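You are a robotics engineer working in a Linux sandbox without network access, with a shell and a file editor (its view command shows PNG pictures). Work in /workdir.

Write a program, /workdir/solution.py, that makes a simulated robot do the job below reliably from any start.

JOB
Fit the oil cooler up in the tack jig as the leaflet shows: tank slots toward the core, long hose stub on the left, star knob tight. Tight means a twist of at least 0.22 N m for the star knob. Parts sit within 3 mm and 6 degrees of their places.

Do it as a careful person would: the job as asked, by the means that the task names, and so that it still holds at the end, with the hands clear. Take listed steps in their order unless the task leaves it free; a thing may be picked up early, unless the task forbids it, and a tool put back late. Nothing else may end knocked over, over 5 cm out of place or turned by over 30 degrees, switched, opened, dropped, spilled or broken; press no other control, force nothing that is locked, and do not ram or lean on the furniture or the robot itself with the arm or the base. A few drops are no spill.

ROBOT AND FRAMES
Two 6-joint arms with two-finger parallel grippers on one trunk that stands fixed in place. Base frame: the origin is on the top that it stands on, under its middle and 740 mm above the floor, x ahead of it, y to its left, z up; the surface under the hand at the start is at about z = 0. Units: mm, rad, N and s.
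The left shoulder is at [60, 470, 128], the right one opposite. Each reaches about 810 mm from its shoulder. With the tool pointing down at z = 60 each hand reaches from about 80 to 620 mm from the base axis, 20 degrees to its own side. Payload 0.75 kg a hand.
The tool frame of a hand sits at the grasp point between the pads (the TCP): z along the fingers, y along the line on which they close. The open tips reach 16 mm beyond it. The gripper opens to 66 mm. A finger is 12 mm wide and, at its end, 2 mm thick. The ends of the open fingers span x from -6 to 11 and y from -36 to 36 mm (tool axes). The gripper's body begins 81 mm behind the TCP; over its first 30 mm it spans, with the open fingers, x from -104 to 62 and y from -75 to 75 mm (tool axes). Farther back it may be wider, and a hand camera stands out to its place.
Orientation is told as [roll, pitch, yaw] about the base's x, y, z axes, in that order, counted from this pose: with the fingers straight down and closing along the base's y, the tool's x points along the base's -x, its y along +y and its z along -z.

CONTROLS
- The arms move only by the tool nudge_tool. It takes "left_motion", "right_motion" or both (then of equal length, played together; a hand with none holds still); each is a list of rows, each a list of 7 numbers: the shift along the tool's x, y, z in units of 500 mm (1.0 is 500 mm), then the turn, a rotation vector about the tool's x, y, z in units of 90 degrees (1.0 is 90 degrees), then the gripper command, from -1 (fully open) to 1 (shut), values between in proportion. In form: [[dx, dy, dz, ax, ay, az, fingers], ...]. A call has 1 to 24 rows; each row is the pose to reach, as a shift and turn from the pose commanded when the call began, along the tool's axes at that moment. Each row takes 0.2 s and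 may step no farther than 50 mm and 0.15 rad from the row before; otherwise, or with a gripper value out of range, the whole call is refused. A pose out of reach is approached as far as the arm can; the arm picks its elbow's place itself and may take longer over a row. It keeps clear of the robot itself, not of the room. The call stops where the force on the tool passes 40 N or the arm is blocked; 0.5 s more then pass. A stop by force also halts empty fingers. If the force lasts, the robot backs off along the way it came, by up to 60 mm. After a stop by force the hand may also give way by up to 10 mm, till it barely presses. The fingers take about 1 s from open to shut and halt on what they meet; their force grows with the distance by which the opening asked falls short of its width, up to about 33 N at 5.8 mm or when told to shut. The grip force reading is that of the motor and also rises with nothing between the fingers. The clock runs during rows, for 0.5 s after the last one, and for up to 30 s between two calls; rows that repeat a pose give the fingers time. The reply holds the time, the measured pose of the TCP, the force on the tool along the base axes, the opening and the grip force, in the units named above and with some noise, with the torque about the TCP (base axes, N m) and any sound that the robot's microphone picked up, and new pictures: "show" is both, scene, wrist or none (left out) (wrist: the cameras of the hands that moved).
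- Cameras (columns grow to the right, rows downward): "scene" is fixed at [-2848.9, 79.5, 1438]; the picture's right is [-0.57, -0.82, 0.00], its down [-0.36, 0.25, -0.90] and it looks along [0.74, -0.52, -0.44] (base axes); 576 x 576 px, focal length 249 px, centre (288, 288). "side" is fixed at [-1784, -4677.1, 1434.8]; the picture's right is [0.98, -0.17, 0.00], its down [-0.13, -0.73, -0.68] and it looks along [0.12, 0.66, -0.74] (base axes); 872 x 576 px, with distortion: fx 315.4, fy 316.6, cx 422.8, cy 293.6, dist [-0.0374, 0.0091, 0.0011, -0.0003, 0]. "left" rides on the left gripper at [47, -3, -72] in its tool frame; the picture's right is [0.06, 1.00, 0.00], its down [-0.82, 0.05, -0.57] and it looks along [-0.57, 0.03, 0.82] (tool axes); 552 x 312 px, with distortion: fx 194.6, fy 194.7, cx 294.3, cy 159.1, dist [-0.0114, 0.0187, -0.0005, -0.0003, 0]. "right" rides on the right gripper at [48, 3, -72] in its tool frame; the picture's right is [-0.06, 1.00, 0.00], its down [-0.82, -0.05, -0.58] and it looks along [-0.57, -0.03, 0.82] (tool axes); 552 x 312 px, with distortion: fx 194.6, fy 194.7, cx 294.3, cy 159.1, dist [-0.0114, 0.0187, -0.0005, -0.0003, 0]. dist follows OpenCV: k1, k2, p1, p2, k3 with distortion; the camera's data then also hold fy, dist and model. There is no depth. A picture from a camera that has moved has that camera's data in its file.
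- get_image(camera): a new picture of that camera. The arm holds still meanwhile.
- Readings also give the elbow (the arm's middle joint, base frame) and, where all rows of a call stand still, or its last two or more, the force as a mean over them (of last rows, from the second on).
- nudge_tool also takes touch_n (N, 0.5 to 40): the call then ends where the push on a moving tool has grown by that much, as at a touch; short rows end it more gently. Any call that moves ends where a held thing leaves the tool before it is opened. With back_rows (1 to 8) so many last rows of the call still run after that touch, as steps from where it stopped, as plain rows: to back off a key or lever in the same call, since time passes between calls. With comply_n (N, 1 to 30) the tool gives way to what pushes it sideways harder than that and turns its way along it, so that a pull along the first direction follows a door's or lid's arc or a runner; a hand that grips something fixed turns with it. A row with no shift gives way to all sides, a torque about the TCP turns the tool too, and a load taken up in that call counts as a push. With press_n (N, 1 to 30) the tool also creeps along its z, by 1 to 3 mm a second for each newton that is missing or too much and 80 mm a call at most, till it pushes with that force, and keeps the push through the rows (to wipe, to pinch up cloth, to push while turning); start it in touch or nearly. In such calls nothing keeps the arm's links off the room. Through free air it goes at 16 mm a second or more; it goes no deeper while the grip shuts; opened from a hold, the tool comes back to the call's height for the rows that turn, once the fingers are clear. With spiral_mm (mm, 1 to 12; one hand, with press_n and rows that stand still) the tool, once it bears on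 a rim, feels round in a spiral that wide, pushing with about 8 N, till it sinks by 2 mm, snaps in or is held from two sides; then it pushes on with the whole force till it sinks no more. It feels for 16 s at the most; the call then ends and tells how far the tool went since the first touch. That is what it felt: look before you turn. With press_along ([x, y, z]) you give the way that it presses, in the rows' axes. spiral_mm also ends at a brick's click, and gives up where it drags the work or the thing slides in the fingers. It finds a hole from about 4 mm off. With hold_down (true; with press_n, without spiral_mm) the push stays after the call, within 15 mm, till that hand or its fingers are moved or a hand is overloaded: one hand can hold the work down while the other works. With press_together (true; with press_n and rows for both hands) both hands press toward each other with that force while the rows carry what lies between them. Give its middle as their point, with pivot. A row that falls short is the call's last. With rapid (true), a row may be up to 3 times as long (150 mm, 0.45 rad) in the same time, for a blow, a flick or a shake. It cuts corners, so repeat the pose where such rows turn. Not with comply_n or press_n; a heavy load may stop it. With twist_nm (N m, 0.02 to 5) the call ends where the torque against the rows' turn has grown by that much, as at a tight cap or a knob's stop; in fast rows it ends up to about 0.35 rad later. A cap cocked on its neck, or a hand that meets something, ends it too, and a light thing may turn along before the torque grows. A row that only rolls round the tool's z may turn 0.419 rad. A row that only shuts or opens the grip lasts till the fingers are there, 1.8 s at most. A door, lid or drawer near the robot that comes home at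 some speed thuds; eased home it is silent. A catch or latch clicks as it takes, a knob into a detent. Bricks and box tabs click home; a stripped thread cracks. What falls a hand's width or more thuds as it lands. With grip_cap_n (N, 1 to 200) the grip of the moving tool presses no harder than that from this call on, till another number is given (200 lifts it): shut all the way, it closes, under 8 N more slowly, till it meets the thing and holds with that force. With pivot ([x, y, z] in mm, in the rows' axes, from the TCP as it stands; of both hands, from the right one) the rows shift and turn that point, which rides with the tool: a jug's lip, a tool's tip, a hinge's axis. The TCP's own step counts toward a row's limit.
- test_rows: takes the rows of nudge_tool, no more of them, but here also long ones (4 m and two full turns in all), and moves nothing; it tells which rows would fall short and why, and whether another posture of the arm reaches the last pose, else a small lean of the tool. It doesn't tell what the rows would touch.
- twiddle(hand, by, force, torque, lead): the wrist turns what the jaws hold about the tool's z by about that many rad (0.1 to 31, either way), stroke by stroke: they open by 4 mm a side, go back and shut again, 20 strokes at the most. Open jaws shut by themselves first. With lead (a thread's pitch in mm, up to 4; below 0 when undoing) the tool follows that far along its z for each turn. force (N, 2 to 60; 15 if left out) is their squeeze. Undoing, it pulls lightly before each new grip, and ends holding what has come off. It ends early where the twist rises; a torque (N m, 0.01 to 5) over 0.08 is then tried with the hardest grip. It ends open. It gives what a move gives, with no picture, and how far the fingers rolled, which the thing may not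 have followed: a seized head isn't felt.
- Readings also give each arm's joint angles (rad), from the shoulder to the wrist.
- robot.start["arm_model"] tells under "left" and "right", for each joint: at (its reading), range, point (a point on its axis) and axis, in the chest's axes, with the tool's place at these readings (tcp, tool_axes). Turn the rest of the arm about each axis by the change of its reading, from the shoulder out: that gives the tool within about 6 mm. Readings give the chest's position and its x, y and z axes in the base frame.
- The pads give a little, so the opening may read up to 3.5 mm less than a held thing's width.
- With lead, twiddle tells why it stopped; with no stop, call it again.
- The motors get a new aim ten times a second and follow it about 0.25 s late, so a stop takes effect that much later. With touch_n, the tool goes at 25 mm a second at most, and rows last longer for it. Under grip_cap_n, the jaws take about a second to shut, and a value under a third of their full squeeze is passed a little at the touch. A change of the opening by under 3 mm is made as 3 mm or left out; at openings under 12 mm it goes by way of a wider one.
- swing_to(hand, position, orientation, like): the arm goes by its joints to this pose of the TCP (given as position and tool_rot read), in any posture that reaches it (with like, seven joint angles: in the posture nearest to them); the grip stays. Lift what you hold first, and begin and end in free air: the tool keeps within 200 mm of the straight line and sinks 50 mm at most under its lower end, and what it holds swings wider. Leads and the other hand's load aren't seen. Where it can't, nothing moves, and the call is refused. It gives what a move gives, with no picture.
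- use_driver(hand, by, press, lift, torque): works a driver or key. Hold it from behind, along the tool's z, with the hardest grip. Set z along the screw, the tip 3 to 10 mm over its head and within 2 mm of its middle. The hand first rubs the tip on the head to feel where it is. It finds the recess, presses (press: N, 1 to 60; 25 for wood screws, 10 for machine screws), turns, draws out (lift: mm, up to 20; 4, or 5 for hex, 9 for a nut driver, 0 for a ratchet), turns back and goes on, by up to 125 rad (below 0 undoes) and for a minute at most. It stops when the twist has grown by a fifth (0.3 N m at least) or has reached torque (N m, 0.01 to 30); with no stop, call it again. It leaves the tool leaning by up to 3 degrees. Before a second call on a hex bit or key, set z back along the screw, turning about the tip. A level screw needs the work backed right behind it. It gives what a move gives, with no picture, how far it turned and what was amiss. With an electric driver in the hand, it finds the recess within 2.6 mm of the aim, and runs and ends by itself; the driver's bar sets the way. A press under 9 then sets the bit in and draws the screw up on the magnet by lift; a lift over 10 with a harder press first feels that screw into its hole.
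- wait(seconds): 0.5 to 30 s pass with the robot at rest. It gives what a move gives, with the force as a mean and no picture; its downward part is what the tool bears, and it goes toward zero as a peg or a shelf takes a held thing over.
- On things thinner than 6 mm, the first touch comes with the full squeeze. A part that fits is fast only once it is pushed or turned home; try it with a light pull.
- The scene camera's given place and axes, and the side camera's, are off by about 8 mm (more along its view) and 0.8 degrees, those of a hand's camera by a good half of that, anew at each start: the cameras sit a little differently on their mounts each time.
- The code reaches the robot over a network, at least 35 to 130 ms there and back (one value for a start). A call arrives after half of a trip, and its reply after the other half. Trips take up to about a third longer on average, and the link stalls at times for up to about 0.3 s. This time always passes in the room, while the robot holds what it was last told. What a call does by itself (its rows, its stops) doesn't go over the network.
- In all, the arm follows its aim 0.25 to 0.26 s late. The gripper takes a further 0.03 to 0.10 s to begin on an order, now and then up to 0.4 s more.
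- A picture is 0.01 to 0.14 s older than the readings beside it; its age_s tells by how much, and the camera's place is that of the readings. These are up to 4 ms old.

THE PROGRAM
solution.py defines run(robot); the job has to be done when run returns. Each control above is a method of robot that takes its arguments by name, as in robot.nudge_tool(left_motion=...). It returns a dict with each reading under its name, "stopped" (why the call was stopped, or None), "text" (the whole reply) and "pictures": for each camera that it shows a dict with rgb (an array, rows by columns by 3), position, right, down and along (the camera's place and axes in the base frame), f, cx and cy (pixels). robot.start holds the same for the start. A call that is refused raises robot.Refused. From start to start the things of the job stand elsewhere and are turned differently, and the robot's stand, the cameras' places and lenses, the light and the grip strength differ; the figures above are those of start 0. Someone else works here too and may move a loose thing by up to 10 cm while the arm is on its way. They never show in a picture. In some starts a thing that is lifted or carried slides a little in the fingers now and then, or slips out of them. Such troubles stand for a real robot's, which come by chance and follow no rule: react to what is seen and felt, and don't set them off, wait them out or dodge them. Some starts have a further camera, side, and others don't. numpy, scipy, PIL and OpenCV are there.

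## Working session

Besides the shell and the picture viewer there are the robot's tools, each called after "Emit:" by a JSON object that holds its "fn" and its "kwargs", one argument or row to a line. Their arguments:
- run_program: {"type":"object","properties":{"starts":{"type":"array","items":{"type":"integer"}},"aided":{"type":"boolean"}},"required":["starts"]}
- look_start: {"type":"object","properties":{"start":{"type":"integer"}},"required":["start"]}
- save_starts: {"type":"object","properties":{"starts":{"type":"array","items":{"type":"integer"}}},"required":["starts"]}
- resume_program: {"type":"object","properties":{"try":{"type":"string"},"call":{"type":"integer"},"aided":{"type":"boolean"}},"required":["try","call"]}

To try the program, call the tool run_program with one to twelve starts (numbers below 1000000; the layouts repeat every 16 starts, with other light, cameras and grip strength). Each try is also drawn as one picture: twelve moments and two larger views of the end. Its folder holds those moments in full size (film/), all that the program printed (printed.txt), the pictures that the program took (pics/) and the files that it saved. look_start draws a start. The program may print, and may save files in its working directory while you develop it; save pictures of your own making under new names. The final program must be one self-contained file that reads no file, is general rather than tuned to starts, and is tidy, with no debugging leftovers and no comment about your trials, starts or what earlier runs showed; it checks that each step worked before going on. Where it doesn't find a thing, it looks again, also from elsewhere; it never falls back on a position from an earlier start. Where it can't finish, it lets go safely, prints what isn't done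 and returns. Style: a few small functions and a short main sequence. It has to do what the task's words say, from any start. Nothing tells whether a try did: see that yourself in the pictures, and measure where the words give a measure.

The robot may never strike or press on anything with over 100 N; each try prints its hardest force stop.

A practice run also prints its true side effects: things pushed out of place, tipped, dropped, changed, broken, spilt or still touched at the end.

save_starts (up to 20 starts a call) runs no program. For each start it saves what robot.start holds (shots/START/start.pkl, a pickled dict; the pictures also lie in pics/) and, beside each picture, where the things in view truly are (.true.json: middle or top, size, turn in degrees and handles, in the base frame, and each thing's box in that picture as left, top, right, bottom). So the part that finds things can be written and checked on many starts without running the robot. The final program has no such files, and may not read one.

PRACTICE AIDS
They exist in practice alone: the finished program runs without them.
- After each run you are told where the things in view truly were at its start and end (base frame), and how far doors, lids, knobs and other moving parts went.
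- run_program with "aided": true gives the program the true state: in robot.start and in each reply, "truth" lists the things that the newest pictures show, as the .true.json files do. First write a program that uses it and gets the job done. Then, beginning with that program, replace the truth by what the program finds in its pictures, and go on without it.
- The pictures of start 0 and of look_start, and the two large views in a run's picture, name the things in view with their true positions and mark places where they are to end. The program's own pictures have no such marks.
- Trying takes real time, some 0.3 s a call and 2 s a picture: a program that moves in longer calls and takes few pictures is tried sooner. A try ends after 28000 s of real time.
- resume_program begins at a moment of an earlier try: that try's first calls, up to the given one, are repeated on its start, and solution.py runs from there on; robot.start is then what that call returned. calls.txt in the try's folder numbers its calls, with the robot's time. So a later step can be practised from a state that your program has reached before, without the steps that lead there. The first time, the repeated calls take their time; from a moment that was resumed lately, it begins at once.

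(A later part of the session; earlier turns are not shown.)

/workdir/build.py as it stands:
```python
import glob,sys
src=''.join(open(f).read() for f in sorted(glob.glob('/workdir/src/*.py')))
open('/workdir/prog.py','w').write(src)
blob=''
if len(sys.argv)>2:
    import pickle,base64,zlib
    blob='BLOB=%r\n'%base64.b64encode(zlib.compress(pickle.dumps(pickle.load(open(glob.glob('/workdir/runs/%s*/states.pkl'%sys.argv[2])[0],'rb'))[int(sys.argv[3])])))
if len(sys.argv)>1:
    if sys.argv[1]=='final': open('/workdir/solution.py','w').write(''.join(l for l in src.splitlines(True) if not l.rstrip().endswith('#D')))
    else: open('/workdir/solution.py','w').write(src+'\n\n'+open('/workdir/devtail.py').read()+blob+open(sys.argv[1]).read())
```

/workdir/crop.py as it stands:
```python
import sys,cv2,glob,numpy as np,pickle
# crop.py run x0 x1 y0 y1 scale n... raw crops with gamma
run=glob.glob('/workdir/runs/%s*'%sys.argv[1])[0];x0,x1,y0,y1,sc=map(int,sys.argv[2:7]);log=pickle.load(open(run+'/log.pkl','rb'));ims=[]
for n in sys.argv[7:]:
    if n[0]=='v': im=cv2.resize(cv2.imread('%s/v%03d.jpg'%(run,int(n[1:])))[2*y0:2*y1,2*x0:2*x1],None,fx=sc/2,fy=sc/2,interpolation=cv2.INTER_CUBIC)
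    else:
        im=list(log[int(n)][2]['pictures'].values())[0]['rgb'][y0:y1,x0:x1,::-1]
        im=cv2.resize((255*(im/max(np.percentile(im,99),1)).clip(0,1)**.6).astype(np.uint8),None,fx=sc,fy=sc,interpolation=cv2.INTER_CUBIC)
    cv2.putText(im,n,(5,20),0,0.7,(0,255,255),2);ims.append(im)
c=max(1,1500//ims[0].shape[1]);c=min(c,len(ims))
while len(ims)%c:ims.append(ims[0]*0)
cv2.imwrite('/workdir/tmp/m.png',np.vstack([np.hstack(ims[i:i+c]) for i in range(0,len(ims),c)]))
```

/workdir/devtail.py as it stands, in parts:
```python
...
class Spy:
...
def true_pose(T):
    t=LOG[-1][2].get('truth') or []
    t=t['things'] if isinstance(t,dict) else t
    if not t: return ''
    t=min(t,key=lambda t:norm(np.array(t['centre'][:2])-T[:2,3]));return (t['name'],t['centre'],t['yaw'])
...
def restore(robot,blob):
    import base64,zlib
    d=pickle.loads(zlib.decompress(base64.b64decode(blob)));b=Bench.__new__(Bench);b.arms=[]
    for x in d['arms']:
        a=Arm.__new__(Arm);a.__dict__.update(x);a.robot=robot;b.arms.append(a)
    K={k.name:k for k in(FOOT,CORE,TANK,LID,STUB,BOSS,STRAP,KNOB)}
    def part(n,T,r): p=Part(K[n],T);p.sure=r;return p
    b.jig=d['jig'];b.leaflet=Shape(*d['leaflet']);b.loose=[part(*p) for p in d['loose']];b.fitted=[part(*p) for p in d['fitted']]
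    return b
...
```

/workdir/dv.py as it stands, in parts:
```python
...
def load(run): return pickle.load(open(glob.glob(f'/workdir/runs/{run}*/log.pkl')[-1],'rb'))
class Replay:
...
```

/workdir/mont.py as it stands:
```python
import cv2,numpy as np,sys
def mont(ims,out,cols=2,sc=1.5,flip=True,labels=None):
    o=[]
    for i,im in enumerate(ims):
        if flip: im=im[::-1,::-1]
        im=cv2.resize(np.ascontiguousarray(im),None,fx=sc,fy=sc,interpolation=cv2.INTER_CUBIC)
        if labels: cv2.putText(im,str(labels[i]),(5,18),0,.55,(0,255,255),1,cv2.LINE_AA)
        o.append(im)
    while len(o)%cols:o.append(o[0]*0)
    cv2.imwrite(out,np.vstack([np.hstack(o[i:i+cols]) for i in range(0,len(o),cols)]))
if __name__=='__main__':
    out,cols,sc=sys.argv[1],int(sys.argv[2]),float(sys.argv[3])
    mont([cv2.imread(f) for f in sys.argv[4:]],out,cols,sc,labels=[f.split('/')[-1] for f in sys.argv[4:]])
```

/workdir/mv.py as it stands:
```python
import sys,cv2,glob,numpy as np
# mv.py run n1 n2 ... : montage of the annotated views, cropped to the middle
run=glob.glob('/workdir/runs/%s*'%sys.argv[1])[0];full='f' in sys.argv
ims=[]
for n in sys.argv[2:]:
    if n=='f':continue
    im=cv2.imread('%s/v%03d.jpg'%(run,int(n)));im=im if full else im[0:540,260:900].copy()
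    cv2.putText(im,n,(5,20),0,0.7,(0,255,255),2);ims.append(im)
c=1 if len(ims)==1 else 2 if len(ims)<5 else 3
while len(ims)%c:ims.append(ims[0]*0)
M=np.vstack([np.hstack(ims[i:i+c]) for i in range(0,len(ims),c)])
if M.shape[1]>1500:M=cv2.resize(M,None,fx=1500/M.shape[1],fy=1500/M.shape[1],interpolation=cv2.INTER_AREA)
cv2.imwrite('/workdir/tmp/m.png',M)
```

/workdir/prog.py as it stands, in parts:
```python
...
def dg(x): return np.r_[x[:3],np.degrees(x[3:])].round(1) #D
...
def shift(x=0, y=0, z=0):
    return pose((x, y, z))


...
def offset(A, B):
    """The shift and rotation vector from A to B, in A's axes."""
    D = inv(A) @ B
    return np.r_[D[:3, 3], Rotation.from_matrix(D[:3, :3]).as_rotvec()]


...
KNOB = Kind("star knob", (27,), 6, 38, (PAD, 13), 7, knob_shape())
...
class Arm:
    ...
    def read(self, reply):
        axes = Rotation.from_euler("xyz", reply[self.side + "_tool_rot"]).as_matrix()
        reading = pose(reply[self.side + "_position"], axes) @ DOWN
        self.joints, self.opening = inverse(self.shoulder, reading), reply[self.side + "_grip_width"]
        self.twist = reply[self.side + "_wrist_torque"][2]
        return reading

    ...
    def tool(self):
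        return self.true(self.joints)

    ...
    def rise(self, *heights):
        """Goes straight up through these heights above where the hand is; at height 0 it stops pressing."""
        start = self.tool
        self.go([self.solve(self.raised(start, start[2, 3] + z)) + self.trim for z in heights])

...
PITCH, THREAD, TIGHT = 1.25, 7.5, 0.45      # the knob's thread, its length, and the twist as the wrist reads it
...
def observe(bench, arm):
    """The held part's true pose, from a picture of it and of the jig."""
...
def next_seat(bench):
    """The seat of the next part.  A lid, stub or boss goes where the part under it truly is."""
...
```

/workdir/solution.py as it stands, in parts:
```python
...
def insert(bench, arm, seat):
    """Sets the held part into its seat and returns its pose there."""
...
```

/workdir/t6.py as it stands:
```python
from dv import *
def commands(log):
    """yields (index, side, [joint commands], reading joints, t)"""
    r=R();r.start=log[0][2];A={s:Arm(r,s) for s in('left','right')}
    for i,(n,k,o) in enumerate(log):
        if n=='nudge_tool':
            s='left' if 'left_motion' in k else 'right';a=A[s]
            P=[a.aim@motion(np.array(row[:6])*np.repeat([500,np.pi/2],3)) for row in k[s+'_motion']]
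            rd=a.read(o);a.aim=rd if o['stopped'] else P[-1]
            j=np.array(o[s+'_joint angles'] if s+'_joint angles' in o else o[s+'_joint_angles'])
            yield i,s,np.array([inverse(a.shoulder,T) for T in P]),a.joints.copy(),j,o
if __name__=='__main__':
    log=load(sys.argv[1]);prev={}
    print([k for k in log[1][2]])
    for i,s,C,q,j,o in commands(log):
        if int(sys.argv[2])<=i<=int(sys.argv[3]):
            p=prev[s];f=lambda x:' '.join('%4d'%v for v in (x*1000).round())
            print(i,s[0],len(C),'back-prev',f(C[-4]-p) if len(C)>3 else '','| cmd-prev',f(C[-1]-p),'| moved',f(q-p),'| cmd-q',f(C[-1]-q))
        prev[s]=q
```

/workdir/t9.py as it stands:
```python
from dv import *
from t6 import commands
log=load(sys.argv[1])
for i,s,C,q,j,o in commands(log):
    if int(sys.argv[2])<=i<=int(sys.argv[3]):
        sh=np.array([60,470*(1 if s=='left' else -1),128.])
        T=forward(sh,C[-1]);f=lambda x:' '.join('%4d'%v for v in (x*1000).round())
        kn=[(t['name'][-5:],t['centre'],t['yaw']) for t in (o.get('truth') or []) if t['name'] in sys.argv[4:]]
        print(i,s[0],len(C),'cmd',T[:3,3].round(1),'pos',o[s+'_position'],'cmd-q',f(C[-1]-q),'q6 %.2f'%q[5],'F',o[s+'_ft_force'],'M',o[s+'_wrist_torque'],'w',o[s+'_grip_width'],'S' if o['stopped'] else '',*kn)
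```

```bash
cd /workdir && sed -n '/^#192/,/^#216/p' runs/015_start4/notes.txt | cut -c1-220; sed -n '/^#394/,/^#434/p' runs/015_start10/notes.txt | cut -c1-220; python3 mv.py 015_start4 201 203 206 208 210 214; cp tmp/m.png tmp/m1.png;  ls runs/015_start4/v2[01]*.jpg runs/015_start10/v4[0-3]*.jpg | xargs -n1 basename | tr '\n' ' '
```

```text
#192 FINAL tank q 0.74 [-0.5 -0.3 -0.4  0.1 -0.3 -0. ] ('slotted tank', [248.0, -49.0, 54.0], -90.0)
#192 PLAN lid left 30.97 tilt 0 [245.79 147.89  86.  ]
#196 spot lid left q 0.55 112 moved [ 0.4 -0.4  1.1  0.   0.2 -0.1] at [490.21 165.23   1.15] ('tank lid', [493.0, 164.0, 6.0], -8.0)
#196   err [-4.1 -0.6  3.2 -0.1  0.5  0.1] trim [  1. -20.  21.  -5.  -8.  -3.]
#198 spot lid left q 0.58 112 moved [-0.1 -0.   0.1  0.   0.2 -0. ] at [490.28 165.26   1.24] ('tank lid', [493.0, 164.0, 6.0], -8.0)
#198   err [ 0.3 -0.5  0.   0.3  0.5  0. ] trim [  0. -21.  22.   1. -11.  -6.]
#200   down err [-0.5  2.3  0.6 -0.2  0.   0. ]
#201   width 39.30 40
#204   held q 0.44 0.38 89 [ 2.6 -0.9  1.   0.1 -2.3 -0.5] w 39.10 scene q 0.60 590 [ 0.2 -0.1  0.3 -0.1  0.   0. ] EST lid [3.1 1.6 3.3]
#206   held q 0.42 0.47 89 [ 0.3 -0.1  0.3 -0.  -0.7  0.1] w 39.10 scene q 0.58 566 [-0.  -0.2  0.4 -0.   0.1  0. ] EST lid [3.3 0.8 3.5]
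#206 align lid [ 0.5 -1.   0.5  0.1 -0.6  0.4] trim [ -2. -11.   2.  -6.  -1.  -2.]
#208   held q 0.47 0.50 88 [ 1.1  0.1  1.3 -0.  -1.7  0.3] w 39.10 scene q 0.59 550 [-0.1 -0.2  0.3 -0.1  0.1 -0. ] EST lid [4.2 1.2 5.1]
#208 align lid [ 1.4 -0.7  1.2 -0.2 -1.5  0.1] trim [ -3. -10.  -1.  -6.   4.  -8.]
#210   held q 0.38 0.41 88 [ 0.4  0.1  1.2 -0.   3.   0.2] w 39.20 scene q 0.59 504 [-0.2 -0.1  0.3 -0.1  0.1  0. ] EST lid [5.  1.  5.9]
#210 align lid [-1.7  1.1  3.6  0.   3.3  0.1] trim [-2. -9.  4. -3.  1. -6.]
#212   held q 0.44 0.44 87 [-0.3 -0.  -0.3  0.   0.2 -0.2] w 39.10 scene q 0.59 557 [ 0.1 -0.1  0.3 -0.   0.1 -0. ] EST lid [4.2 1.1 4.8]
#212 align lid [ 0.5  0.2 -1.2 -0.2  0.  -0.2] trim [ 0. -9.  2. -7.  3. -3.]
#214   held q 0.47 0.47 87 [-0.3 -0.1 -0.4 -0.   0.4 -0. ] w 39.10 scene q 0.54 541 [ 0.7 -0.1  1.  -0.  -0.2 -0. ] EST lid [4.5 1.6 4. ]
#214 SEATED lid [-0.3  0.8  7.9 -0.   0.8 -0. ] ('slotted tank', [249.0, 148.0, 54.0], 90.0)
#216   held q 0.42 0.42 88 [-0.8 -0.2 -1.   0.   1.2  0. ] w 39.10 scene q 0.64 580 [ 0.  -0.3  0.4 -0.1  0.1 -0. ] EST lid [3.7 1.3 3.4]
#394 FINAL core q 0.85 [ 0.9 -0.5  1.4 -0.1 -1.4 -0. ] ('small core', [199.0, 101.0, 57.0], -90.0)
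#398 spot tank right q 0.78 156 moved [ 1.2 -1.7  0.7  0.1 -0.1  0.5] at [360.87 -74.56   0.67] ('slotted tank', [363.0, -71.0, 38.0], 92.0)
#398 SLOTS 0.33 0.00 yaw 91.28 ('slotted tank', [363.0, -71.0, 38.0], 92.0)
#401 spot tank left q 0.76 157 moved [ 0.1  0.3 -0.6 -0.  -0.1 -0.4] at [218.51 428.01  -0.59] ('slotted tank', [215.0, 430.0, 38.0], -22.0)
#401 SLOTS 0.07 0.00 yaw -22.91 ('slotted tank', [215.0, 430.0, 38.0], -22.0)
#401 PLAN tank left 53.75 tilt -12 [200.   197.62  16.  ]
#404 spot tank left q 0.86 153 moved [-1.4  0.3  0.5 -0.  -0.1  0. ] at [217.32 428.82  -0.06] ('slotted tank', [215.0, 430.0, 38.0], -22.0)
#404   err [ 1.1 -1.8  0.5  0.   0.1  0.3] trim [-18.   0.  -7.   8.   7. -23.]
#406   down err [ 1.1  1.5  0.4  0.1 -0.3 -0.2]
#407   width 39.20 40
#411   held q 0.58 0.73 116 [ -4.7  -0.2 -11.4   0.6   4.1   0. ] w 39.20 scene q 0.72 551 [-0.4 -0.6  0.2 -0.  -0.1  0. ] EST tank [-4.4 -0.  -2.9]
#413   held q 0.58 0.64 120 [-0.  -0.1  0.1  0.2  0.1  0. ] w 39.20 scene q 0.73 546 [-0.2 -0.5  0.5 -0.  -0.1 -0. ] EST tank [-3.9 -0.1 -2.7]
#413 align tank [ 1.3 -0.4  0.3  0.2 -0.4 -0.2] trim [ 0. -4. -4. -9. -0.  4.]
#415   held q 0.60 0.66 120 [ 0.   0.  -0.1  0.  -0.  -0. ] w 39.20 scene q 0.74 532 [-0.2 -0.7  0.4  0.  -0.1  0. ] EST tank [-3.6 -0.1 -2.5]
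#415 align tank [-1.6  0.3 -0.5 -0.2 -0.  -0. ] trim [  4.  -6.  -3. -10.   1.   9.]
#417   held q 0.60 0.67 120 [ 0.  0. -0.  0. -0.  0.] w 39.20 scene q 0.73 530 [-0.2 -0.5  0.5  0.  -0.1 -0. ] EST tank [-3.3 -0.2 -2.4]
#417 align tank [-0.4  0.4 -0.4  0.1  0.1  0.1] trim [ 4. -6. -3. -9.  2. 10.]
#420   held q 0.60 0.63 115 [ 0.9  0.2  4.1 -0.2 -0.4 -0.1] w 39.40 scene q 0.73 529 [-0.4 -0.5  0.1  0.1 -0.   0. ] EST tank [-3.7  0.3 -2.9]
#420 SEATED tank [-2.2 -1.7 10.1 -0.7  0.7 -0.3] ('slotted tank', [200.0, 201.0, 67.0], 90.0)
#422   held q 0.62 0.66 115 [ 0.4 -0.   0.9  0.2 -0.1 -0.1] w 39.40 scene q 0.72 525 [-0.4 -0.4  0.3  0.  -0.   0. ] EST tank [-3.2  0.  -2.5]
#422 align tank [ 0.9 -0.4  0.3  0.1 -0.2 -0.2] trim [  4.  -6.  -4. -10.   3.   9.]
#424   held q 0.60 0.60 116 [-0.   0.1 -0.1  0.  -0.   0. ] w 39.40 scene q 0.73 536 [-0.4 -0.5  0.3  0.  -0.   0. ] EST tank [-3.6  0.  -2.1]
#424 align tank [ 0.3  0.6 -0.2  0.1  0.1 -0.1] trim [ 4. -4. -7. -9.  5.  8.]
#427   held q 0.63 0.67 113 [ 0.9  0.1  4.2 -0.1 -0.3  0. ] w 39.40 scene q 0.72 490 [-0.3 -0.6  0.6  0.  -0.1  0. ] EST tank [-4.3  0.4 -3.1]
#427 SEATED tank [-2.8 -1.5 10.  -0.5  0.8 -0.1] ('slotted tank', [200.0, 201.0, 67.0], 90.0)
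#429   held q 0.62 0.62 113 [ 7.  -0.3  2.9  0.4 -4.9 -0.2] w 39.40 scene q 0.71 486 [-0.7 -0.7  0.4  0.   0.1  0. ] EST tank [-0.  -0.1 -0.8]
#429 align tank [ 6.6 -1.3  2.4  0.5 -5.  -0. ] trim [ 1. -5. -6. -8.  6.  7.]
#431   held q 0.62 0.62 113 [ 0.3 -0.   0.   0.  -0.2 -0. ] w 39.20 scene q 0.65 511 [-0.6 -0.3 -0.   0.1 -0.   0. ] EST tank [-0.2 -0.1 -0.2]
#431 align tank [ 0.1 -0.6  0.8  0.  -0.1 -0.3] trim [  1.  -5.  -6. -10.   6.   5.]
#434   held q 0.58 0.58 114 [ 0.3  0.1  0.4  0.  -0.3  0.1] w 39.40 scene q 0.58 480 [-0.9  0.  -0.8  0.5  0.1  0.1] EST tank [-0.2 -0.7  0.8]
v401.jpg v404.jpg v411.jpg v413.jpg v415.jpg v417.jpg v420.jpg v422.jpg v424.jpg v427.jpg v429.jpg v431.jpg v434.jpg v438.jpg v204.jpg v206.jpg v208.jpg v210.jpg v212.jpg v214.jpg v216.jpg v218.jpg [ WARN:0@0.012] global loadsave.cpp:275 findDecoder imread_('/workdir/runs/015_start4/v201.jpg'): can't open/read file: check file path/integrity
Traceback (most recent call last):
  File "/workdir/mv.py", line 7, in <module>
    im=cv2.imread('%s/v%03d.jpg'%(run,int(n)));im=im if full else im[0:540,260:900].copy()
                                                                  ~~^^^^^^^^^^^^^^^
TypeError: 'NoneType' object is not subscriptable
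```

```bash
cd /workdir && python3 crop.py 015_start4 220 370 80 220 5 204 v204 214 v214 && cp tmp/m.png tmp/m1.png && python3 crop.py 015_start10 200 390 40 270 3 411 v411 417 v417
```

```text
(no output)
```

View /workdir/tmp/m1.png

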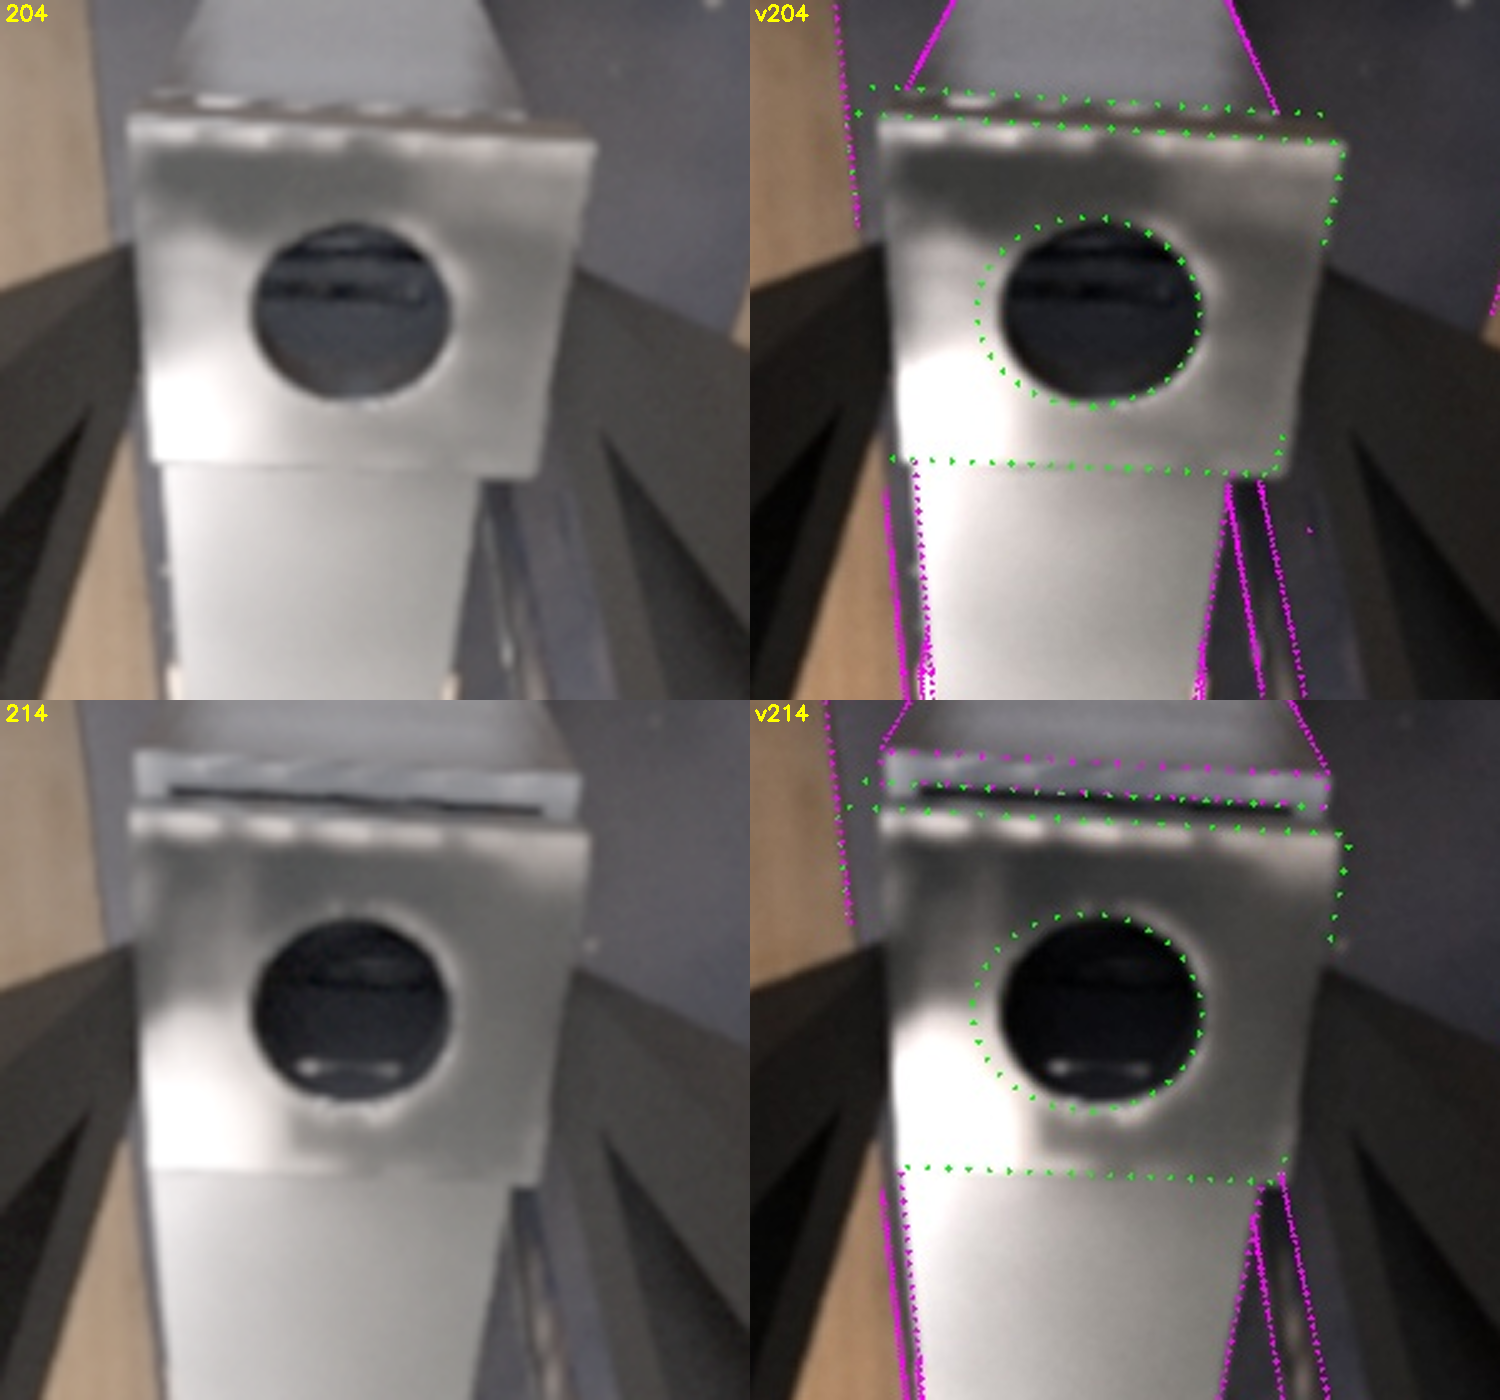

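View /workdir/tmp/m.png

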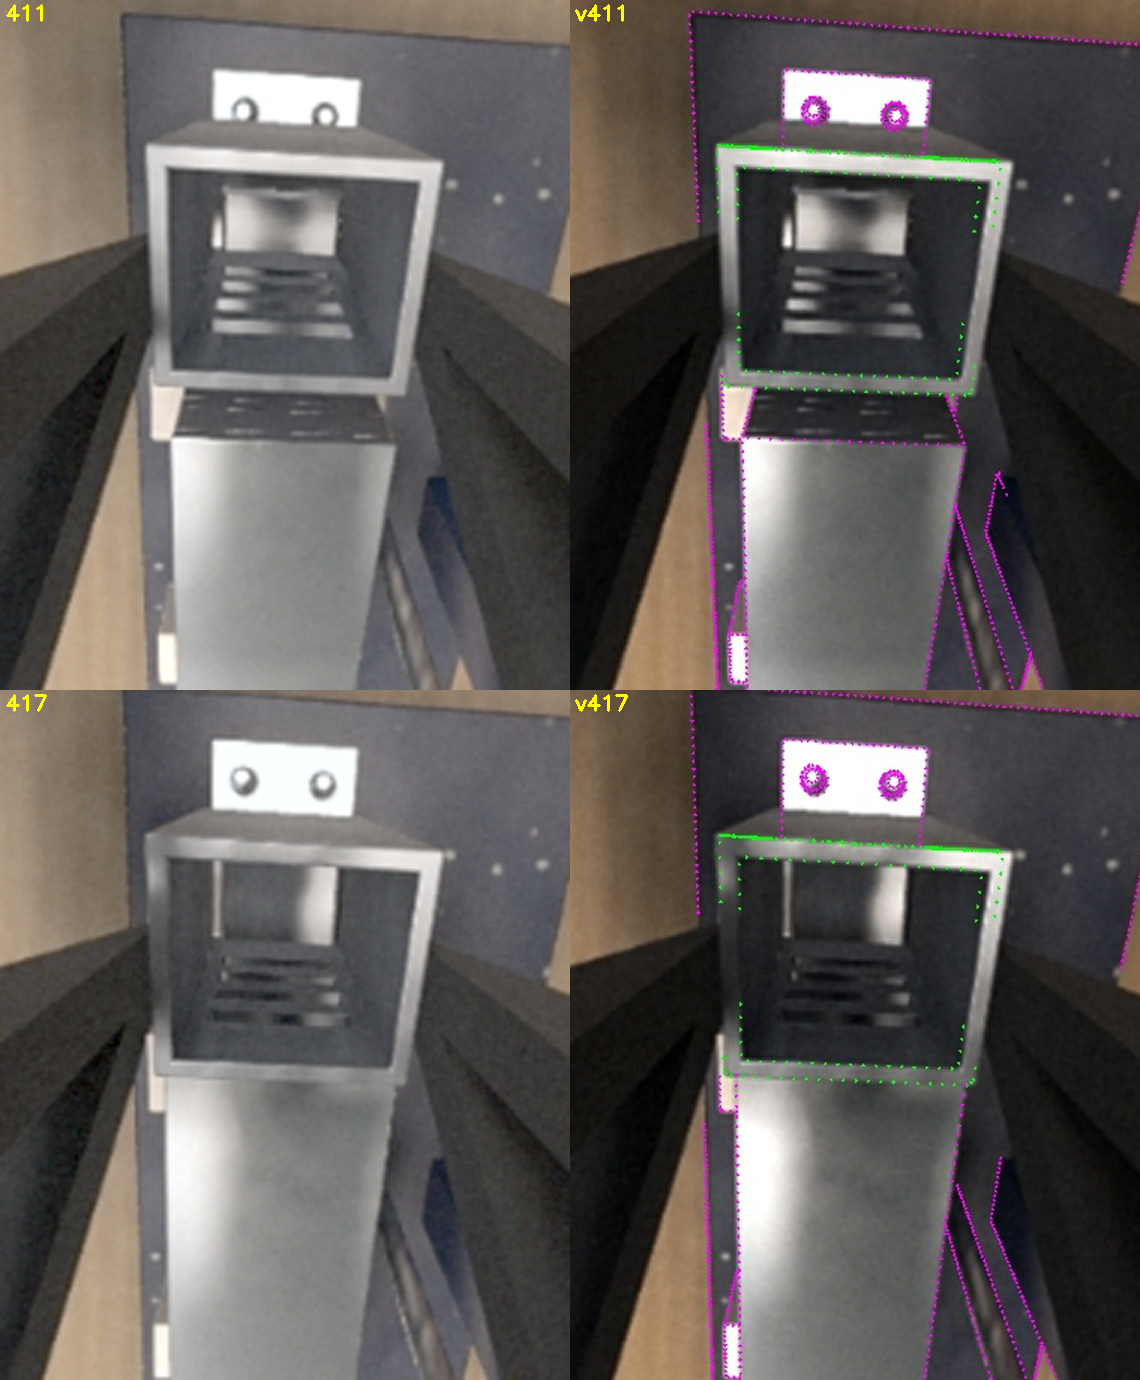

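```bash
cd /workdir && cat > t10.py <<'EOF'
# replays a run with its own code; stores in-hand views with truth, and the state at every call
import sys,importlib.util,glob,pickle,os,numpy as np
sys.path.insert(0,'/workdir')
from dv import Replay
run=glob.glob('/workdir/runs/%s*'%sys.argv[1])[0]
sp=importlib.util.spec_from_file_location('sol',run+'/solution.py');m=importlib.util.module_from_spec(sp);sp.loader.exec_module(m)
os.makedirs('/workdir/tmp/'+sys.argv[1],exist_ok=True);os.chdir('/workdir/tmp/'+sys.argv[1]);S={};H=[];G={}
def pt(p): return p and (p.kind.name,p.pose,p.sure)
def state(b): return pickle.loads(pickle.dumps(dict(arms=[{k:(pt(v) if k=='load' else v) for k,v in a.__dict__.items() if k!='robot'} for a in b.arms],jig=b.jig,leaflet=(b.leaflet.edges,b.leaflet.solids),loose=[pt(p) for p in b.loose],fitted=[pt(p) for p in b.fitted])))
def hook(name,after=False):
    old=getattr(m,name)
    def f(b,*a):
        if name=='take': G['grip']=a[0].grip
        if not after: S[len(m.LOG)-1]=state(b)
        if name=='observe': before=a[0].load.pose
        r=old(b,*a)
        if after: S[len(m.LOG)-1]=state(b)
        if name=='observe': H.append(dict(n=len(m.LOG)-1,side=a[0].side,before=before,seen=r,grip=G['grip'],state=S[len(m.LOG)-1]))
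        return r
    setattr(m,name,f)
for n in ('choose','take','travel','insert'): hook(n)
hook('observe',True);m.shown=lambda *a:0
m.run(Replay(sys.argv[1]));pickle.dump(S,open(run+'/states.pkl','wb'));pickle.dump(H,open(run+'/held.pkl','wb'));print(len(S),len(H))
EOF
(for s in 2 4 5; do OMP_NUM_THREADS=1 python3 t10.py 015_start$s 2>&1 | tail -1; done > tmp/a.log &  for s in 6 7 10; do OMP_NUM_THREADS=1 python3 t10.py 015_start$s 2>&1 | tail -1; done > tmp/b.log; wait); cat tmp/a.log tmp/b.log
```

```text
66 34
91 58
97 60
77 41
33 16
97 61
```

```bash
cd /workdir && sed -n '/^#58 /,/^#70 /p' runs/015_start2/notes.txt | cut -c1-220 | head -12; python3 t9.py 015_start2 59 70 | cut -c1-200; sed -n '/^#194/,$p' runs/015_start7/notes.txt | cut -c1-420;  python3 t9.py 015_start7 194 202 | cut -c1-200; sed -n '/^#60 /,/^#123 /p' runs/015_start10/notes.txt | grep -v found | cut -c1-200
```

```text
#58 FINAL foot plate q 0.77 [-0.1 -0.7  0.4 -0.2 -0.3  0.5] ('foot plate', [249.0, 162.0, 20.0], 90.0)
#58 PLAN foot plate right 39.14 tilt 0 [251.89 -61.12  12.  ]
#62 spot foot plate right q 0.82 207 moved [ 0.4  0.8 -0.6  0.2 -0.   0.2] at [404.44  24.71  -0.55] ('foot plate', [402.0, 21.0, 8.0], 72.0)
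#62   err [  4.3   1.1 -15.   -0.6   1.7   0.2] trim [ -1. -14.  21.  -1. -12.  -1.]
#64 spot foot plate right q 0.78 207 moved [ 0.1  0.1  0.1  0.1 -0.  -0.1] at [404.37  24.88  -0.48] ('foot plate', [402.0, 21.0, 8.0], 72.0)
#64   err [ 0.6 -0.9  2.8  0.2 -0.1 -0.1] trim [ -1. -23.  31.  -3. -15.  -2.]
#66 spot foot plate right q 0.79 207 moved [-0.2 -0.1 -0.   0.1 -0.1 -0. ] at [404.37  24.69  -0.49] ('foot plate', [402.0, 21.0, 8.0], 72.0)
#66   err [-0.4 -0.8  3.3  0.4 -0.2 -0. ] trim [ -0. -24.  26. -10. -13.  -1.]
#69   down err [-0.1  1.  -4.8 -0.5  0.5 -0. ]
#69 TROUBLE the fingers do not get down beside the foot plate
#107 found short boss 0.81 [  78. -108.]
#107 found tank 0.76 [394. 278.]
59 l 21 cmd [238.6 431.2 282.1] pos [239.0, 429.5, 281.3] cmd-q    2    1   -2    7    7   -2 q6 0.01 F [3.3, -0.8, 2.4] M [0.02, -0.12, 0.0] w 42.2 
60 r 24 cmd [383.  -26.  152.3] pos [380.8, -27.1, 156.6] cmd-q   -1   12   -7   -3   -4    2 q6 2.81 F [-4.6, -7.4, -1.4] M [-0.09, 0.09, 0.0] w 47.0 
61 r 10 cmd [401.4   2.   72.1] pos [402.9, 1.2, 69.8] cmd-q    2   -8    9    3   -4    3 q6 2.81 F [4.5, 7.9, 2.2] M [-0.14, 0.06, 0.0] w 47.0 
63 r 8 cmd [399.7  -0.   61.1] pos [399.7, -1.2, 52.4] cmd-q    1  -22   13    0   -9    3 q6 2.81 F [1.7, 2.5, -1.7] M [-0.02, 0.01, 0.01] w 47.0 
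65 r 8 cmd [399.8  -0.8  63.4] pos [399.4, -2.2, 51.9] cmd-q    3  -24    7   -7   -5    4 q6 2.81 F [10.3, 14.4, -0.1] M [-0.16, 0.05, 0.01] w 47.0 
67 r 8 cmd [400.8  -0.9  65.8] pos [401.2, -2.7, 55.0] cmd-q    2  -25   13    1   -9    3 q6 2.81 F [4.7, 5.2, -0.6] M [-0.04, -0.03, 0.01] w 47.0 
68 r 6 cmd [400.9  -0.8  51.2] pos [401.6, -1.9, 44.0] cmd-q    2  -22   19    1  -12    2 q6 2.81 F [8.9, 10.8, 0.9] M [-0.15, 0.06, 0.01] w 47.0 
69 r 6 cmd [401.   -0.7  36.8] pos [401.5, -1.4, 30.7] cmd-q    2  -16   11   -1   -5    2 q6 2.81 F [7.6, 10.3, 0.5] M [-0.15, 0.05, 0.04] w 47.0 
70 r 24 cmd [ 257.5 -408.2  294.3] pos [260.0, -409.6, 292.9] cmd-q   20   -4   -1  -13    7   20 q6 0.32 F [4.4, 1.9, 2.8] M [0.0, -0.07, -0.05] w 47.0 
#194 FINAL tank q 0.72 [-0.1 -0.3 -0.4 -0.  -0.3  0.2] ('slotted tank', [248.0, -49.0, 54.0], -90.0)
#194 PLAN lid left 36.68 tilt 0 [243.96 148.34  86.  ]
#196    [196 nudge_tool] None ['left hand out of reach, approached as far as the arm can: row 3 (row 3: joint 5 at its end (1 is at the shoulder); short by 8.0 mm and 0.0 rad)']
#198 spot lid left q 0.00 0 moved [-0.  0.  0.  0. -0.  0.] at [157.71 -63.52   0.  ] ('tank lid', [161.0, -63.0, 6.0], -109.0)
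#198 TROUBLE the lid is not where it was seen
#199    [199 nudge_tool] None ['left hand out of reach, approached as far as the arm can: row 4 (row 4: joint 5 at its end (1 is at the shoulder); short by 39.0 mm and 0.087 rad)']
#200    [200 nudge_tool] None ['left hand out of reach, approached as far as the arm can: row 1 (row 1: joint 5 at its end (1 is at the shoulder); short by 32.0 mm and 0.052 rad)']
#201    [201 nudge_tool] None ['left hand out of reach, approached as far as the arm can: row 1 (row 1: joint 5 at its end (1 is at the shoulder); short by 32.0 mm and 0.087 rad)']
#236 found short boss 0.80 [ 394. -248.]
#236 found lid 0.76 [158. -64.]
#236 found long hose stub 0.74 [246. 476.]
#236 found strap 0.64 [418. 106.]
#236 found lid 0.63 [500.  66.]
#236 found star knob 0.51 [ 372. -314.]
#236 PLAN lid left 36.81 tilt 0 [243.96 148.34  86.  ]
#236 TROUBLE there is no free way for the left arm
#237    [237 nudge_tool] stopped in row 6 (left hand): the force on the tool passed its limit at 40 N (the readings are from after the stop); the commanded pose is now the measured one ['stops so far: 1, the hardest at 40 N', 'stopped in row 6 (left hand): the force on the tool passed its limit at 40 N (the readings are from after the stop); the commanded pose is now the measured one']
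195 r 20 cmd [ 235.  -432.3  284.6] pos [236.4, -432.4, 284.8] cmd-q    7    4    1   -5    9   15 q6 -0.10 F [4.4, 1.0, 3.3] M [0.03, -0.1, -0.02] w 49.1 
196 l 24 cmd [152.  -73.8 171.5] pos [242.4, 428.4, 333.7] cmd-q -1184 1089 -1000   13 -430  486 q6 0.06 F [-3.1, 1.0, -4.4] M [-0.01, -0.18, -0.03] w 54.1 
197 l 11 cmd [154.1 -74.8  45.5] pos [203.3, 434.9, 216.4] cmd-q -1173 1267 -1125   22 -489  488 q6 0.06 F [3.1, -1.4, 1.9] M [-0.03, 0.19, 0.01] w 54.1 
199 l 24 cmd [255.6 426.6 282.1] pos [144.6, 509.1, 299.7] cmd-q -452  305 -171  -94 -196 -190 q6 0.27 F [0.0, 0.3, -3.6] M [0.02, -0.21, -0.05] w 54.1 
200 l 11 cmd [255.6 426.6 282.1] pos [142.1, 512.6, 300.6] cmd-q -477  308 -171 -105 -199 -212 q6 0.29 F [0.5, 0.7, -1.6] M [0.01, -0.21, -0.03] w 54.1 
201 l 7 cmd [119.3 279.6 281.7] pos [142.9, 504.0, 300.1] cmd-q -1355  301 -161 -209 -217 -540 q6 0.25 F [2.1, 0.7, 2.4] M [0.07, -0.05, 0.02] w 66.0 
#60 FINAL foot plate q 0.71 [-0.4 -0.5  0.4 -0.1 -0.3  0.3] ('foot plate', [199.0, 211.0, 20.0], 90.0)
#60 PLAN foot plate right 49.61 tilt 0 [ 102.39 -100.54    0.  ]
#64 spot foot plate right q 0.77 225 moved [-3.4 -0.   2.  -0.  -0.2  0.3] at [ 375.58 -205.33    2.  ] ('foot plate', [381.0, -200.0, 8.0], 43.0)
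#64   err [-7.7  0.8 -4.9 -0.6 -1.5  0.4] trim [  2.  -2.  -8. -11.  12.   7.]
#66 spot foot plate right q 0.75 225 moved [-0.1 -0.  -0.  -0.  -0.1  0.1] at [ 375.53 -205.39    2.  ] ('foot plate', [381.0, -200.0, 8.0], 43.0)
#66   err [-0.9  0.6 -0.7  0.1 -0.   0.4] trim [  0.  -2.  -7. -10.  13.  -0.]
#68   down err [-0.1  1.6 -0.4 -0.3  0.1 -0.2]
#69   width 32.30 33.40
#69 TROUBLE there is no free way for the right arm
#72   held q 0.72 0.73 161 [-1.1  1.4  0.2 -0.1 -0.2  0.2] w 32.30
#115 PLAN foot plate right 51.15 tilt 0 [ 102.39 -100.54    0.  ]
#118 spot foot plate right q 0.84 188 moved [ 1.4  1.7  2.1  0.  -0.1  0.3] at [ 372.88 -141.84    2.09] ('foot plate', [377.0, -137.0, 8.0], -180.0)
#118   err [-2.6 -1.3  1.2  0.2 -0.1  0.3] trim [ -1.   1.  -6. -10.  10.  -1.]
#120 spot foot plate right q 0.84 179 moved [0.  0.2 0.3 0.  0.1 0. ] at [ 372.84 -142.03    2.41] ('foot plate', [377.0, -137.0, 8.0], -180.0)
#120   err [ 0.1 -0.5 -0.1 -0.1  0.2 -0.2] trim [-0. -1. -2. -9.  4.  1.]
#122   down err [ 0.5  0.6  1.  -0.2  0.3  0.2]
#123   width 28.30 33.40
```

```bash
cd /workdir && python3 - <<'EOF'
s=open('devtail.py').read()
s=s.replace("""    b.jig=d['jig'];b.leaflet""","""    for a in b.arms: a.load=a.load and part(*a.load)
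    b.jig=d['jig'];b.leaflet""")
open('devtail.py','w').write(s)
EOF
cat > x_spiral.py <<'EOF'
@dev
def run(robot):
    b=restore(robot,BLOB);arm=[a for a in b.arms if a.load][0];kind=arm.load.kind
    seat=next_seat(b)@shift(z=THREAD*(kind is KNOB))
    t0=robot.start['t'];print(arm.tool[:3,3],robot.start[arm.side+'_ft_force'])
    arm.rise(-1,-1)
    r=robot.nudge_tool(**{arm.side+'_motion':[[0,0,0,0,0,0,1]]*2},press_n=6,spiral_mm=4,press_along=list(arm.tool[:3,:3].T@[0,0,-1]))
    print([l for l in r['text'].split('\n') if not l.startswith(('left_','right_','chest','truth','left j','right j'))],r['stopped'],r['t']-t0,[k for k in r if not k.startswith(('left','right'))])
    old=arm.aim;rd=arm.read(r);print(arm.tool[:3,3],r[arm.side+'_ft_force'],dg(offset(old,rd)))
    seen=observe(b,arm);print(dg(offset(seat,seen)),true_pose(seen))
    r=robot.nudge_tool(**{arm.side+'_motion':[[0,0,-0.06,0,0,0,1]]*3});print(dg(offset(rd,arm.read(r))))
EOF
python3 build.py x_spiral.py 015_start6 99
```

```text
(no output)
```

Emit:
{"fn": "resume_program", "kwargs": {
  "try": "015_start6",
  "call": 99,
  "aided": true
}}

```text
start 6: the program ran to its end; ended at 214 s after 4 calls; force stops 0; side effects: fu core is still touched; picture: runs/016_start6/film.png
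truly, at the start (base frame, mm): small core middle [556.0, 378.0, 43.0], turned -71.0 degrees; hold-down strap middle [384.0, -68.0, 5.0], turned 0.0 degrees; foot plate middle [391.0, 146.0, 8.0], turned -131.0 degrees; slotted tank middle [410.0, 261.0, 38.0], turned 31.0 degrees; tank lid middle [242.0, 280.0, 6.0], turned -106.0 degrees; slotted tank middle [401.0, -255.0, 38.0], turned -162.0 degrees; tank lid middle [510.0, 55.0, 6.0], turned 126.0 degrees; star knob middle [254.0, -294.0, 14.0], turned 24.0 degrees; tack jig middle [271.0, 50.0, 61.0], turned -90.0 degrees; leaflet middle [676.0, -48.0, 133.0], turned -93.0 degrees
truly, at the end (base frame, mm): small core middle [248.0, 52.0, 73.0], turned -90.0 degrees; hold-down strap middle [384.0, -68.0, 5.0], turned 0.0 degrees; slotted tank middle [410.0, 261.0, 38.0], turned 31.0 degrees; foot plate middle [248.0, -62.0, 20.0], turned -90.0 degrees; slotted tank middle [401.0, -255.0, 38.0], turned -162.0 degrees; short threaded boss middle [156.0, 70.0, 12.0], turned -69.0 degrees; star knob middle [254.0, -294.0, 14.0], turned 24.0 degrees; tack jig middle [271.0, 50.0, 61.0], turned -90.0 degrees; wide fin middle [247.0, -495.0, 5.0], turned -90.0 degrees; wide fin middle [332.0, -495.0, 5.0], turned -90.0 degrees; narrow fin middle [407.0, -495.0, 5.0], turned -90.0 degrees; long bar middle [460.0, -495.0, 5.0], turned -90.0 degrees; long bar middle [505.0, -495.0, 5.0], turned -90.0 degrees; short bar middle [355.0, -685.0, 5.0], turned 0.0 degrees; brazing fixture middle [260.0, -730.0, 47.0], turned -90.0 degrees; leaflet middle [676.0, -48.0, 133.0], turned -93.0 degrees
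[248.23  23.11 100.5 ] [-1.2, 1.0, 4.5]
['t: 212.3', 'the left tool went since the first touch: [0.5, -1.3, -1.5]', 'stopped in row 2 (left hand): it sank and bears again, or is held from two sides; the commanded pose is now the measured one'] stopped in row 2 (left hand): it sank and bears again, or is held from two sides; the commanded pose is now the measured one 12.800000000000011 ['stopped', 'text', 't', 'the left tool went since the first touch', 'chest position', 'chest axes', 'stopped in row 2 (left hand)', 'truth', 'pictures']
[248.58  21.28  99.02] [0.4, 1.0, -0.4] [-0.1  1.3 10.   0.1  1.4 -0.1]
[-2.  -0.2  0.   0.3  0.2  0.1] ('small core', [249.0, 49.0, 55.0], -90.0)
[  2.1   0.1 -17.5   0.6   1.5  -0.1]
t 214.0 calls 5 cpu 1
```

```bash
cd /workdir && python3 build.py x_spiral.py 015_start4 214
```

```text
(no output)
```

Emit:
{"fn": "resume_program", "kwargs": {
  "try": "015_start4",
  "call": 214,
  "aided": true
}}

```text
start 4: the program ran to its end; ended at 429 s after 4 calls; force stops 0; side effects: fu lid0 is still touched; picture: runs/017_start4/film.png
truly, at the start (base frame, mm): small core middle [407.0, 500.0, 43.0], turned 116.0 degrees; hold-down strap middle [225.0, -187.0, 5.0], turned -150.0 degrees; foot plate middle [352.0, 264.0, 8.0], turned 25.0 degrees; slotted tank middle [214.0, 391.0, 38.0], turned -110.0 degrees; tank lid middle [493.0, 164.0, 6.0], turned -8.0 degrees; slotted tank middle [399.0, -279.0, 38.0], turned -163.0 degrees; tank lid middle [371.0, -176.0, 6.0], turned 29.0 degrees; short threaded boss middle [457.0, -254.0, 12.0], turned -3.0 degrees; star knob middle [259.0, -337.0, 14.0], turned 7.0 degrees; tack jig middle [271.0, 50.0, 61.0], turned -90.0 degrees; leaflet middle [698.0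, 11.0, 133.0], turned -87.0 degrees
truly, at the end (base frame, mm): small core middle [249.0, 49.0, 55.0], turned 90.0 degrees; hold-down strap middle [225.0, -187.0, 5.0], turned -150.0 degrees; foot plate middle [249.0, 162.0, 20.0], turned 92.0 degrees; slotted tank middle [250.0, 149.0, 54.0], turned 92.0 degrees; tank lid middle [251.0, 152.0, 110.0], turned -89.0 degrees; foot plate middle [248.0, -62.0, 20.0], turned -90.0 degrees; slotted tank middle [248.0, -49.0, 54.0], turned -90.0 degrees; tank lid middle [371.0, -176.0, 6.0], turned 29.0 degrees; long hose stub middle [164.0, 205.0, 22.0], turned 121.0 degrees; short threaded boss middle [457.0, -254.0, 12.0], turned -3.0 degrees; star knob middle [259.0, -337.0, 14.0], turned 7.0 degrees; tack jig middle [271.0, 50.0, 61.0], turned -90.0 degrees; wide fin middle [247.0, -495.0, 5.0], turned -90.0 degrees; wide fin middle [332.0, -495.0, 5.0], turned -90.0 degrees; narrow fin middle [407.0, -495.0, 5.0], turned -90.0 degrees; long bar middle [460.0, -495.0, 5.0], turned -90.0 degrees
[246.43 140.28 111.65] [-2.9, 2.4, 14.6]
['t: 426.8', 'the left tool went since the first touch: [0.5, 4.3, -3.7]'] None 18.30000000000001 ['stopped', 'text', 't', 'the left tool went since the first touch', 'chest position', 'chest axes', 'truth', 'pictures']
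[247.49 144.82 107.91] [-4.2, 2.9, 4.0] [ 4.6  2.5  5.5 -0.1  0.4 -0.7]
[ 4.   0.5  5.2  0.  -3.1  1.2] ('tank lid', [250.0, 149.0, 93.0], -89.0)
[  2.2   2.2 -17.3   0.9   1.8  -0.1]
t 429.0 calls 5 cpu 2
```

```bash
cd /workdir && python3 build.py x_spiral.py 015_start5 414
```

```text
(no output)
```

Emit:
{"fn": "resume_program", "kwargs": {
  "try": "015_start5",
  "call": 414,
  "aided": true
}}

```text
start 5: the program ran to its end; ended at 833 s after 4 calls; force stops 0; side effects: fu knob is still touched; picture: runs/018_start5/film.png
truly, at the start (base frame, mm): small core middle [526.0, 297.0, 43.0], turned -60.0 degrees; hold-down strap middle [505.0, 30.0, 5.0], turned -80.0 degrees; foot plate middle [402.0, 116.0, 8.0], turned 31.0 degrees; slotted tank middle [405.0, 264.0, 38.0], turned -96.0 degrees; tank lid middle [234.0, 492.0, 6.0], turned -147.0 degrees; foot plate middle [289.0, -238.0, 8.0], turned 26.0 degrees; slotted tank middle [464.0, -271.0, 38.0], turned 71.0 degrees; tank lid middle [571.0, -58.0, 6.0], turned 72.0 degrees; long hose stub middle [252.0, 379.0, 22.0], turned 111.0 degrees; star knob middle [365.0, -333.0, 14.0], turned -93.0 degrees; tack jig middle [271.0, 50.0, 61.0], turned -90.0 degrees; leaflet middle [724.0, -4.0, 133.0], turned -88.0 degrees
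truly, at the end (base frame, mm): small core middle [249.0, 51.0, 55.0], turned -90.0 degrees; hold-down strap middle [281.0, 50.0, 103.0], turned -90.0 degrees; slotted tank middle [249.0, 149.0, 54.0], turned 90.0 degrees; foot plate middle [247.0, -61.0, 20.0], turned -89.0 degrees; slotted tank middle [247.0, -48.0, 54.0], turned -89.0 degrees; tank lid middle [247.0, -48.0, 92.0], turned 90.0 degrees; long hose stub middle [250.0, 149.0, 112.0], turned 52.0 degrees; short threaded boss middle [247.0, -47.0, 102.0], turned 119.0 degrees; star knob middle [290.0, 50.0, 138.0], turned -89.0 degrees; tack jig middle [271.0, 50.0, 61.0], turned -90.0 degrees; wide fin middle [247.0, -495.0, 5.0], turned -90.0 degrees; wide fin middle [332.0, -495.0, 5.0], turned -90.0 degrees; narrow fin middle [407.0, -495.0, 5.0], turned -90.0 degrees; long bar middle [460.0, -495.0, 5.0], turned -90.0 degrees; short bar middle [355.0, -685.0, 5.0], turned 0.0 degrees; long bar middle [505.0, -495.0, 5.0], turned -90.0 degrees
[294.22  53.01 149.05] [0.0, -0.2, 16.6]
['t: 831.1', 'the left tool went since the first touch: [-3.0, 2.1, -7.4]', 'stopped in row 2 (left hand): it sank and bears again, or is held from two sides; the commanded pose is now the measured one'] stopped in row 2 (left hand): it sank and bears again, or is held from two sides; the commanded pose is now the measured one 9.300000000000068 ['stopped', 'text', 't', 'the left tool went since the first touch', 'chest position', 'chest axes', 'stopped in row 2 (left hand)', 'truth', 'pictures']
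[290.72  55.35 141.75] [0.5, -0.8, 2.5] [ 4.  -2.5 11.4 -1.3 -0.6 -0. ]
[ 1.5  0.1  2.3 -1.8 -0.4  0.6] ('star knob', [290.0, 50.0, 129.0], -90.0)
[  1.6  -0.3 -18.8   0.5   1.2  -0.1]
t 833.2 calls 5 cpu 2
```

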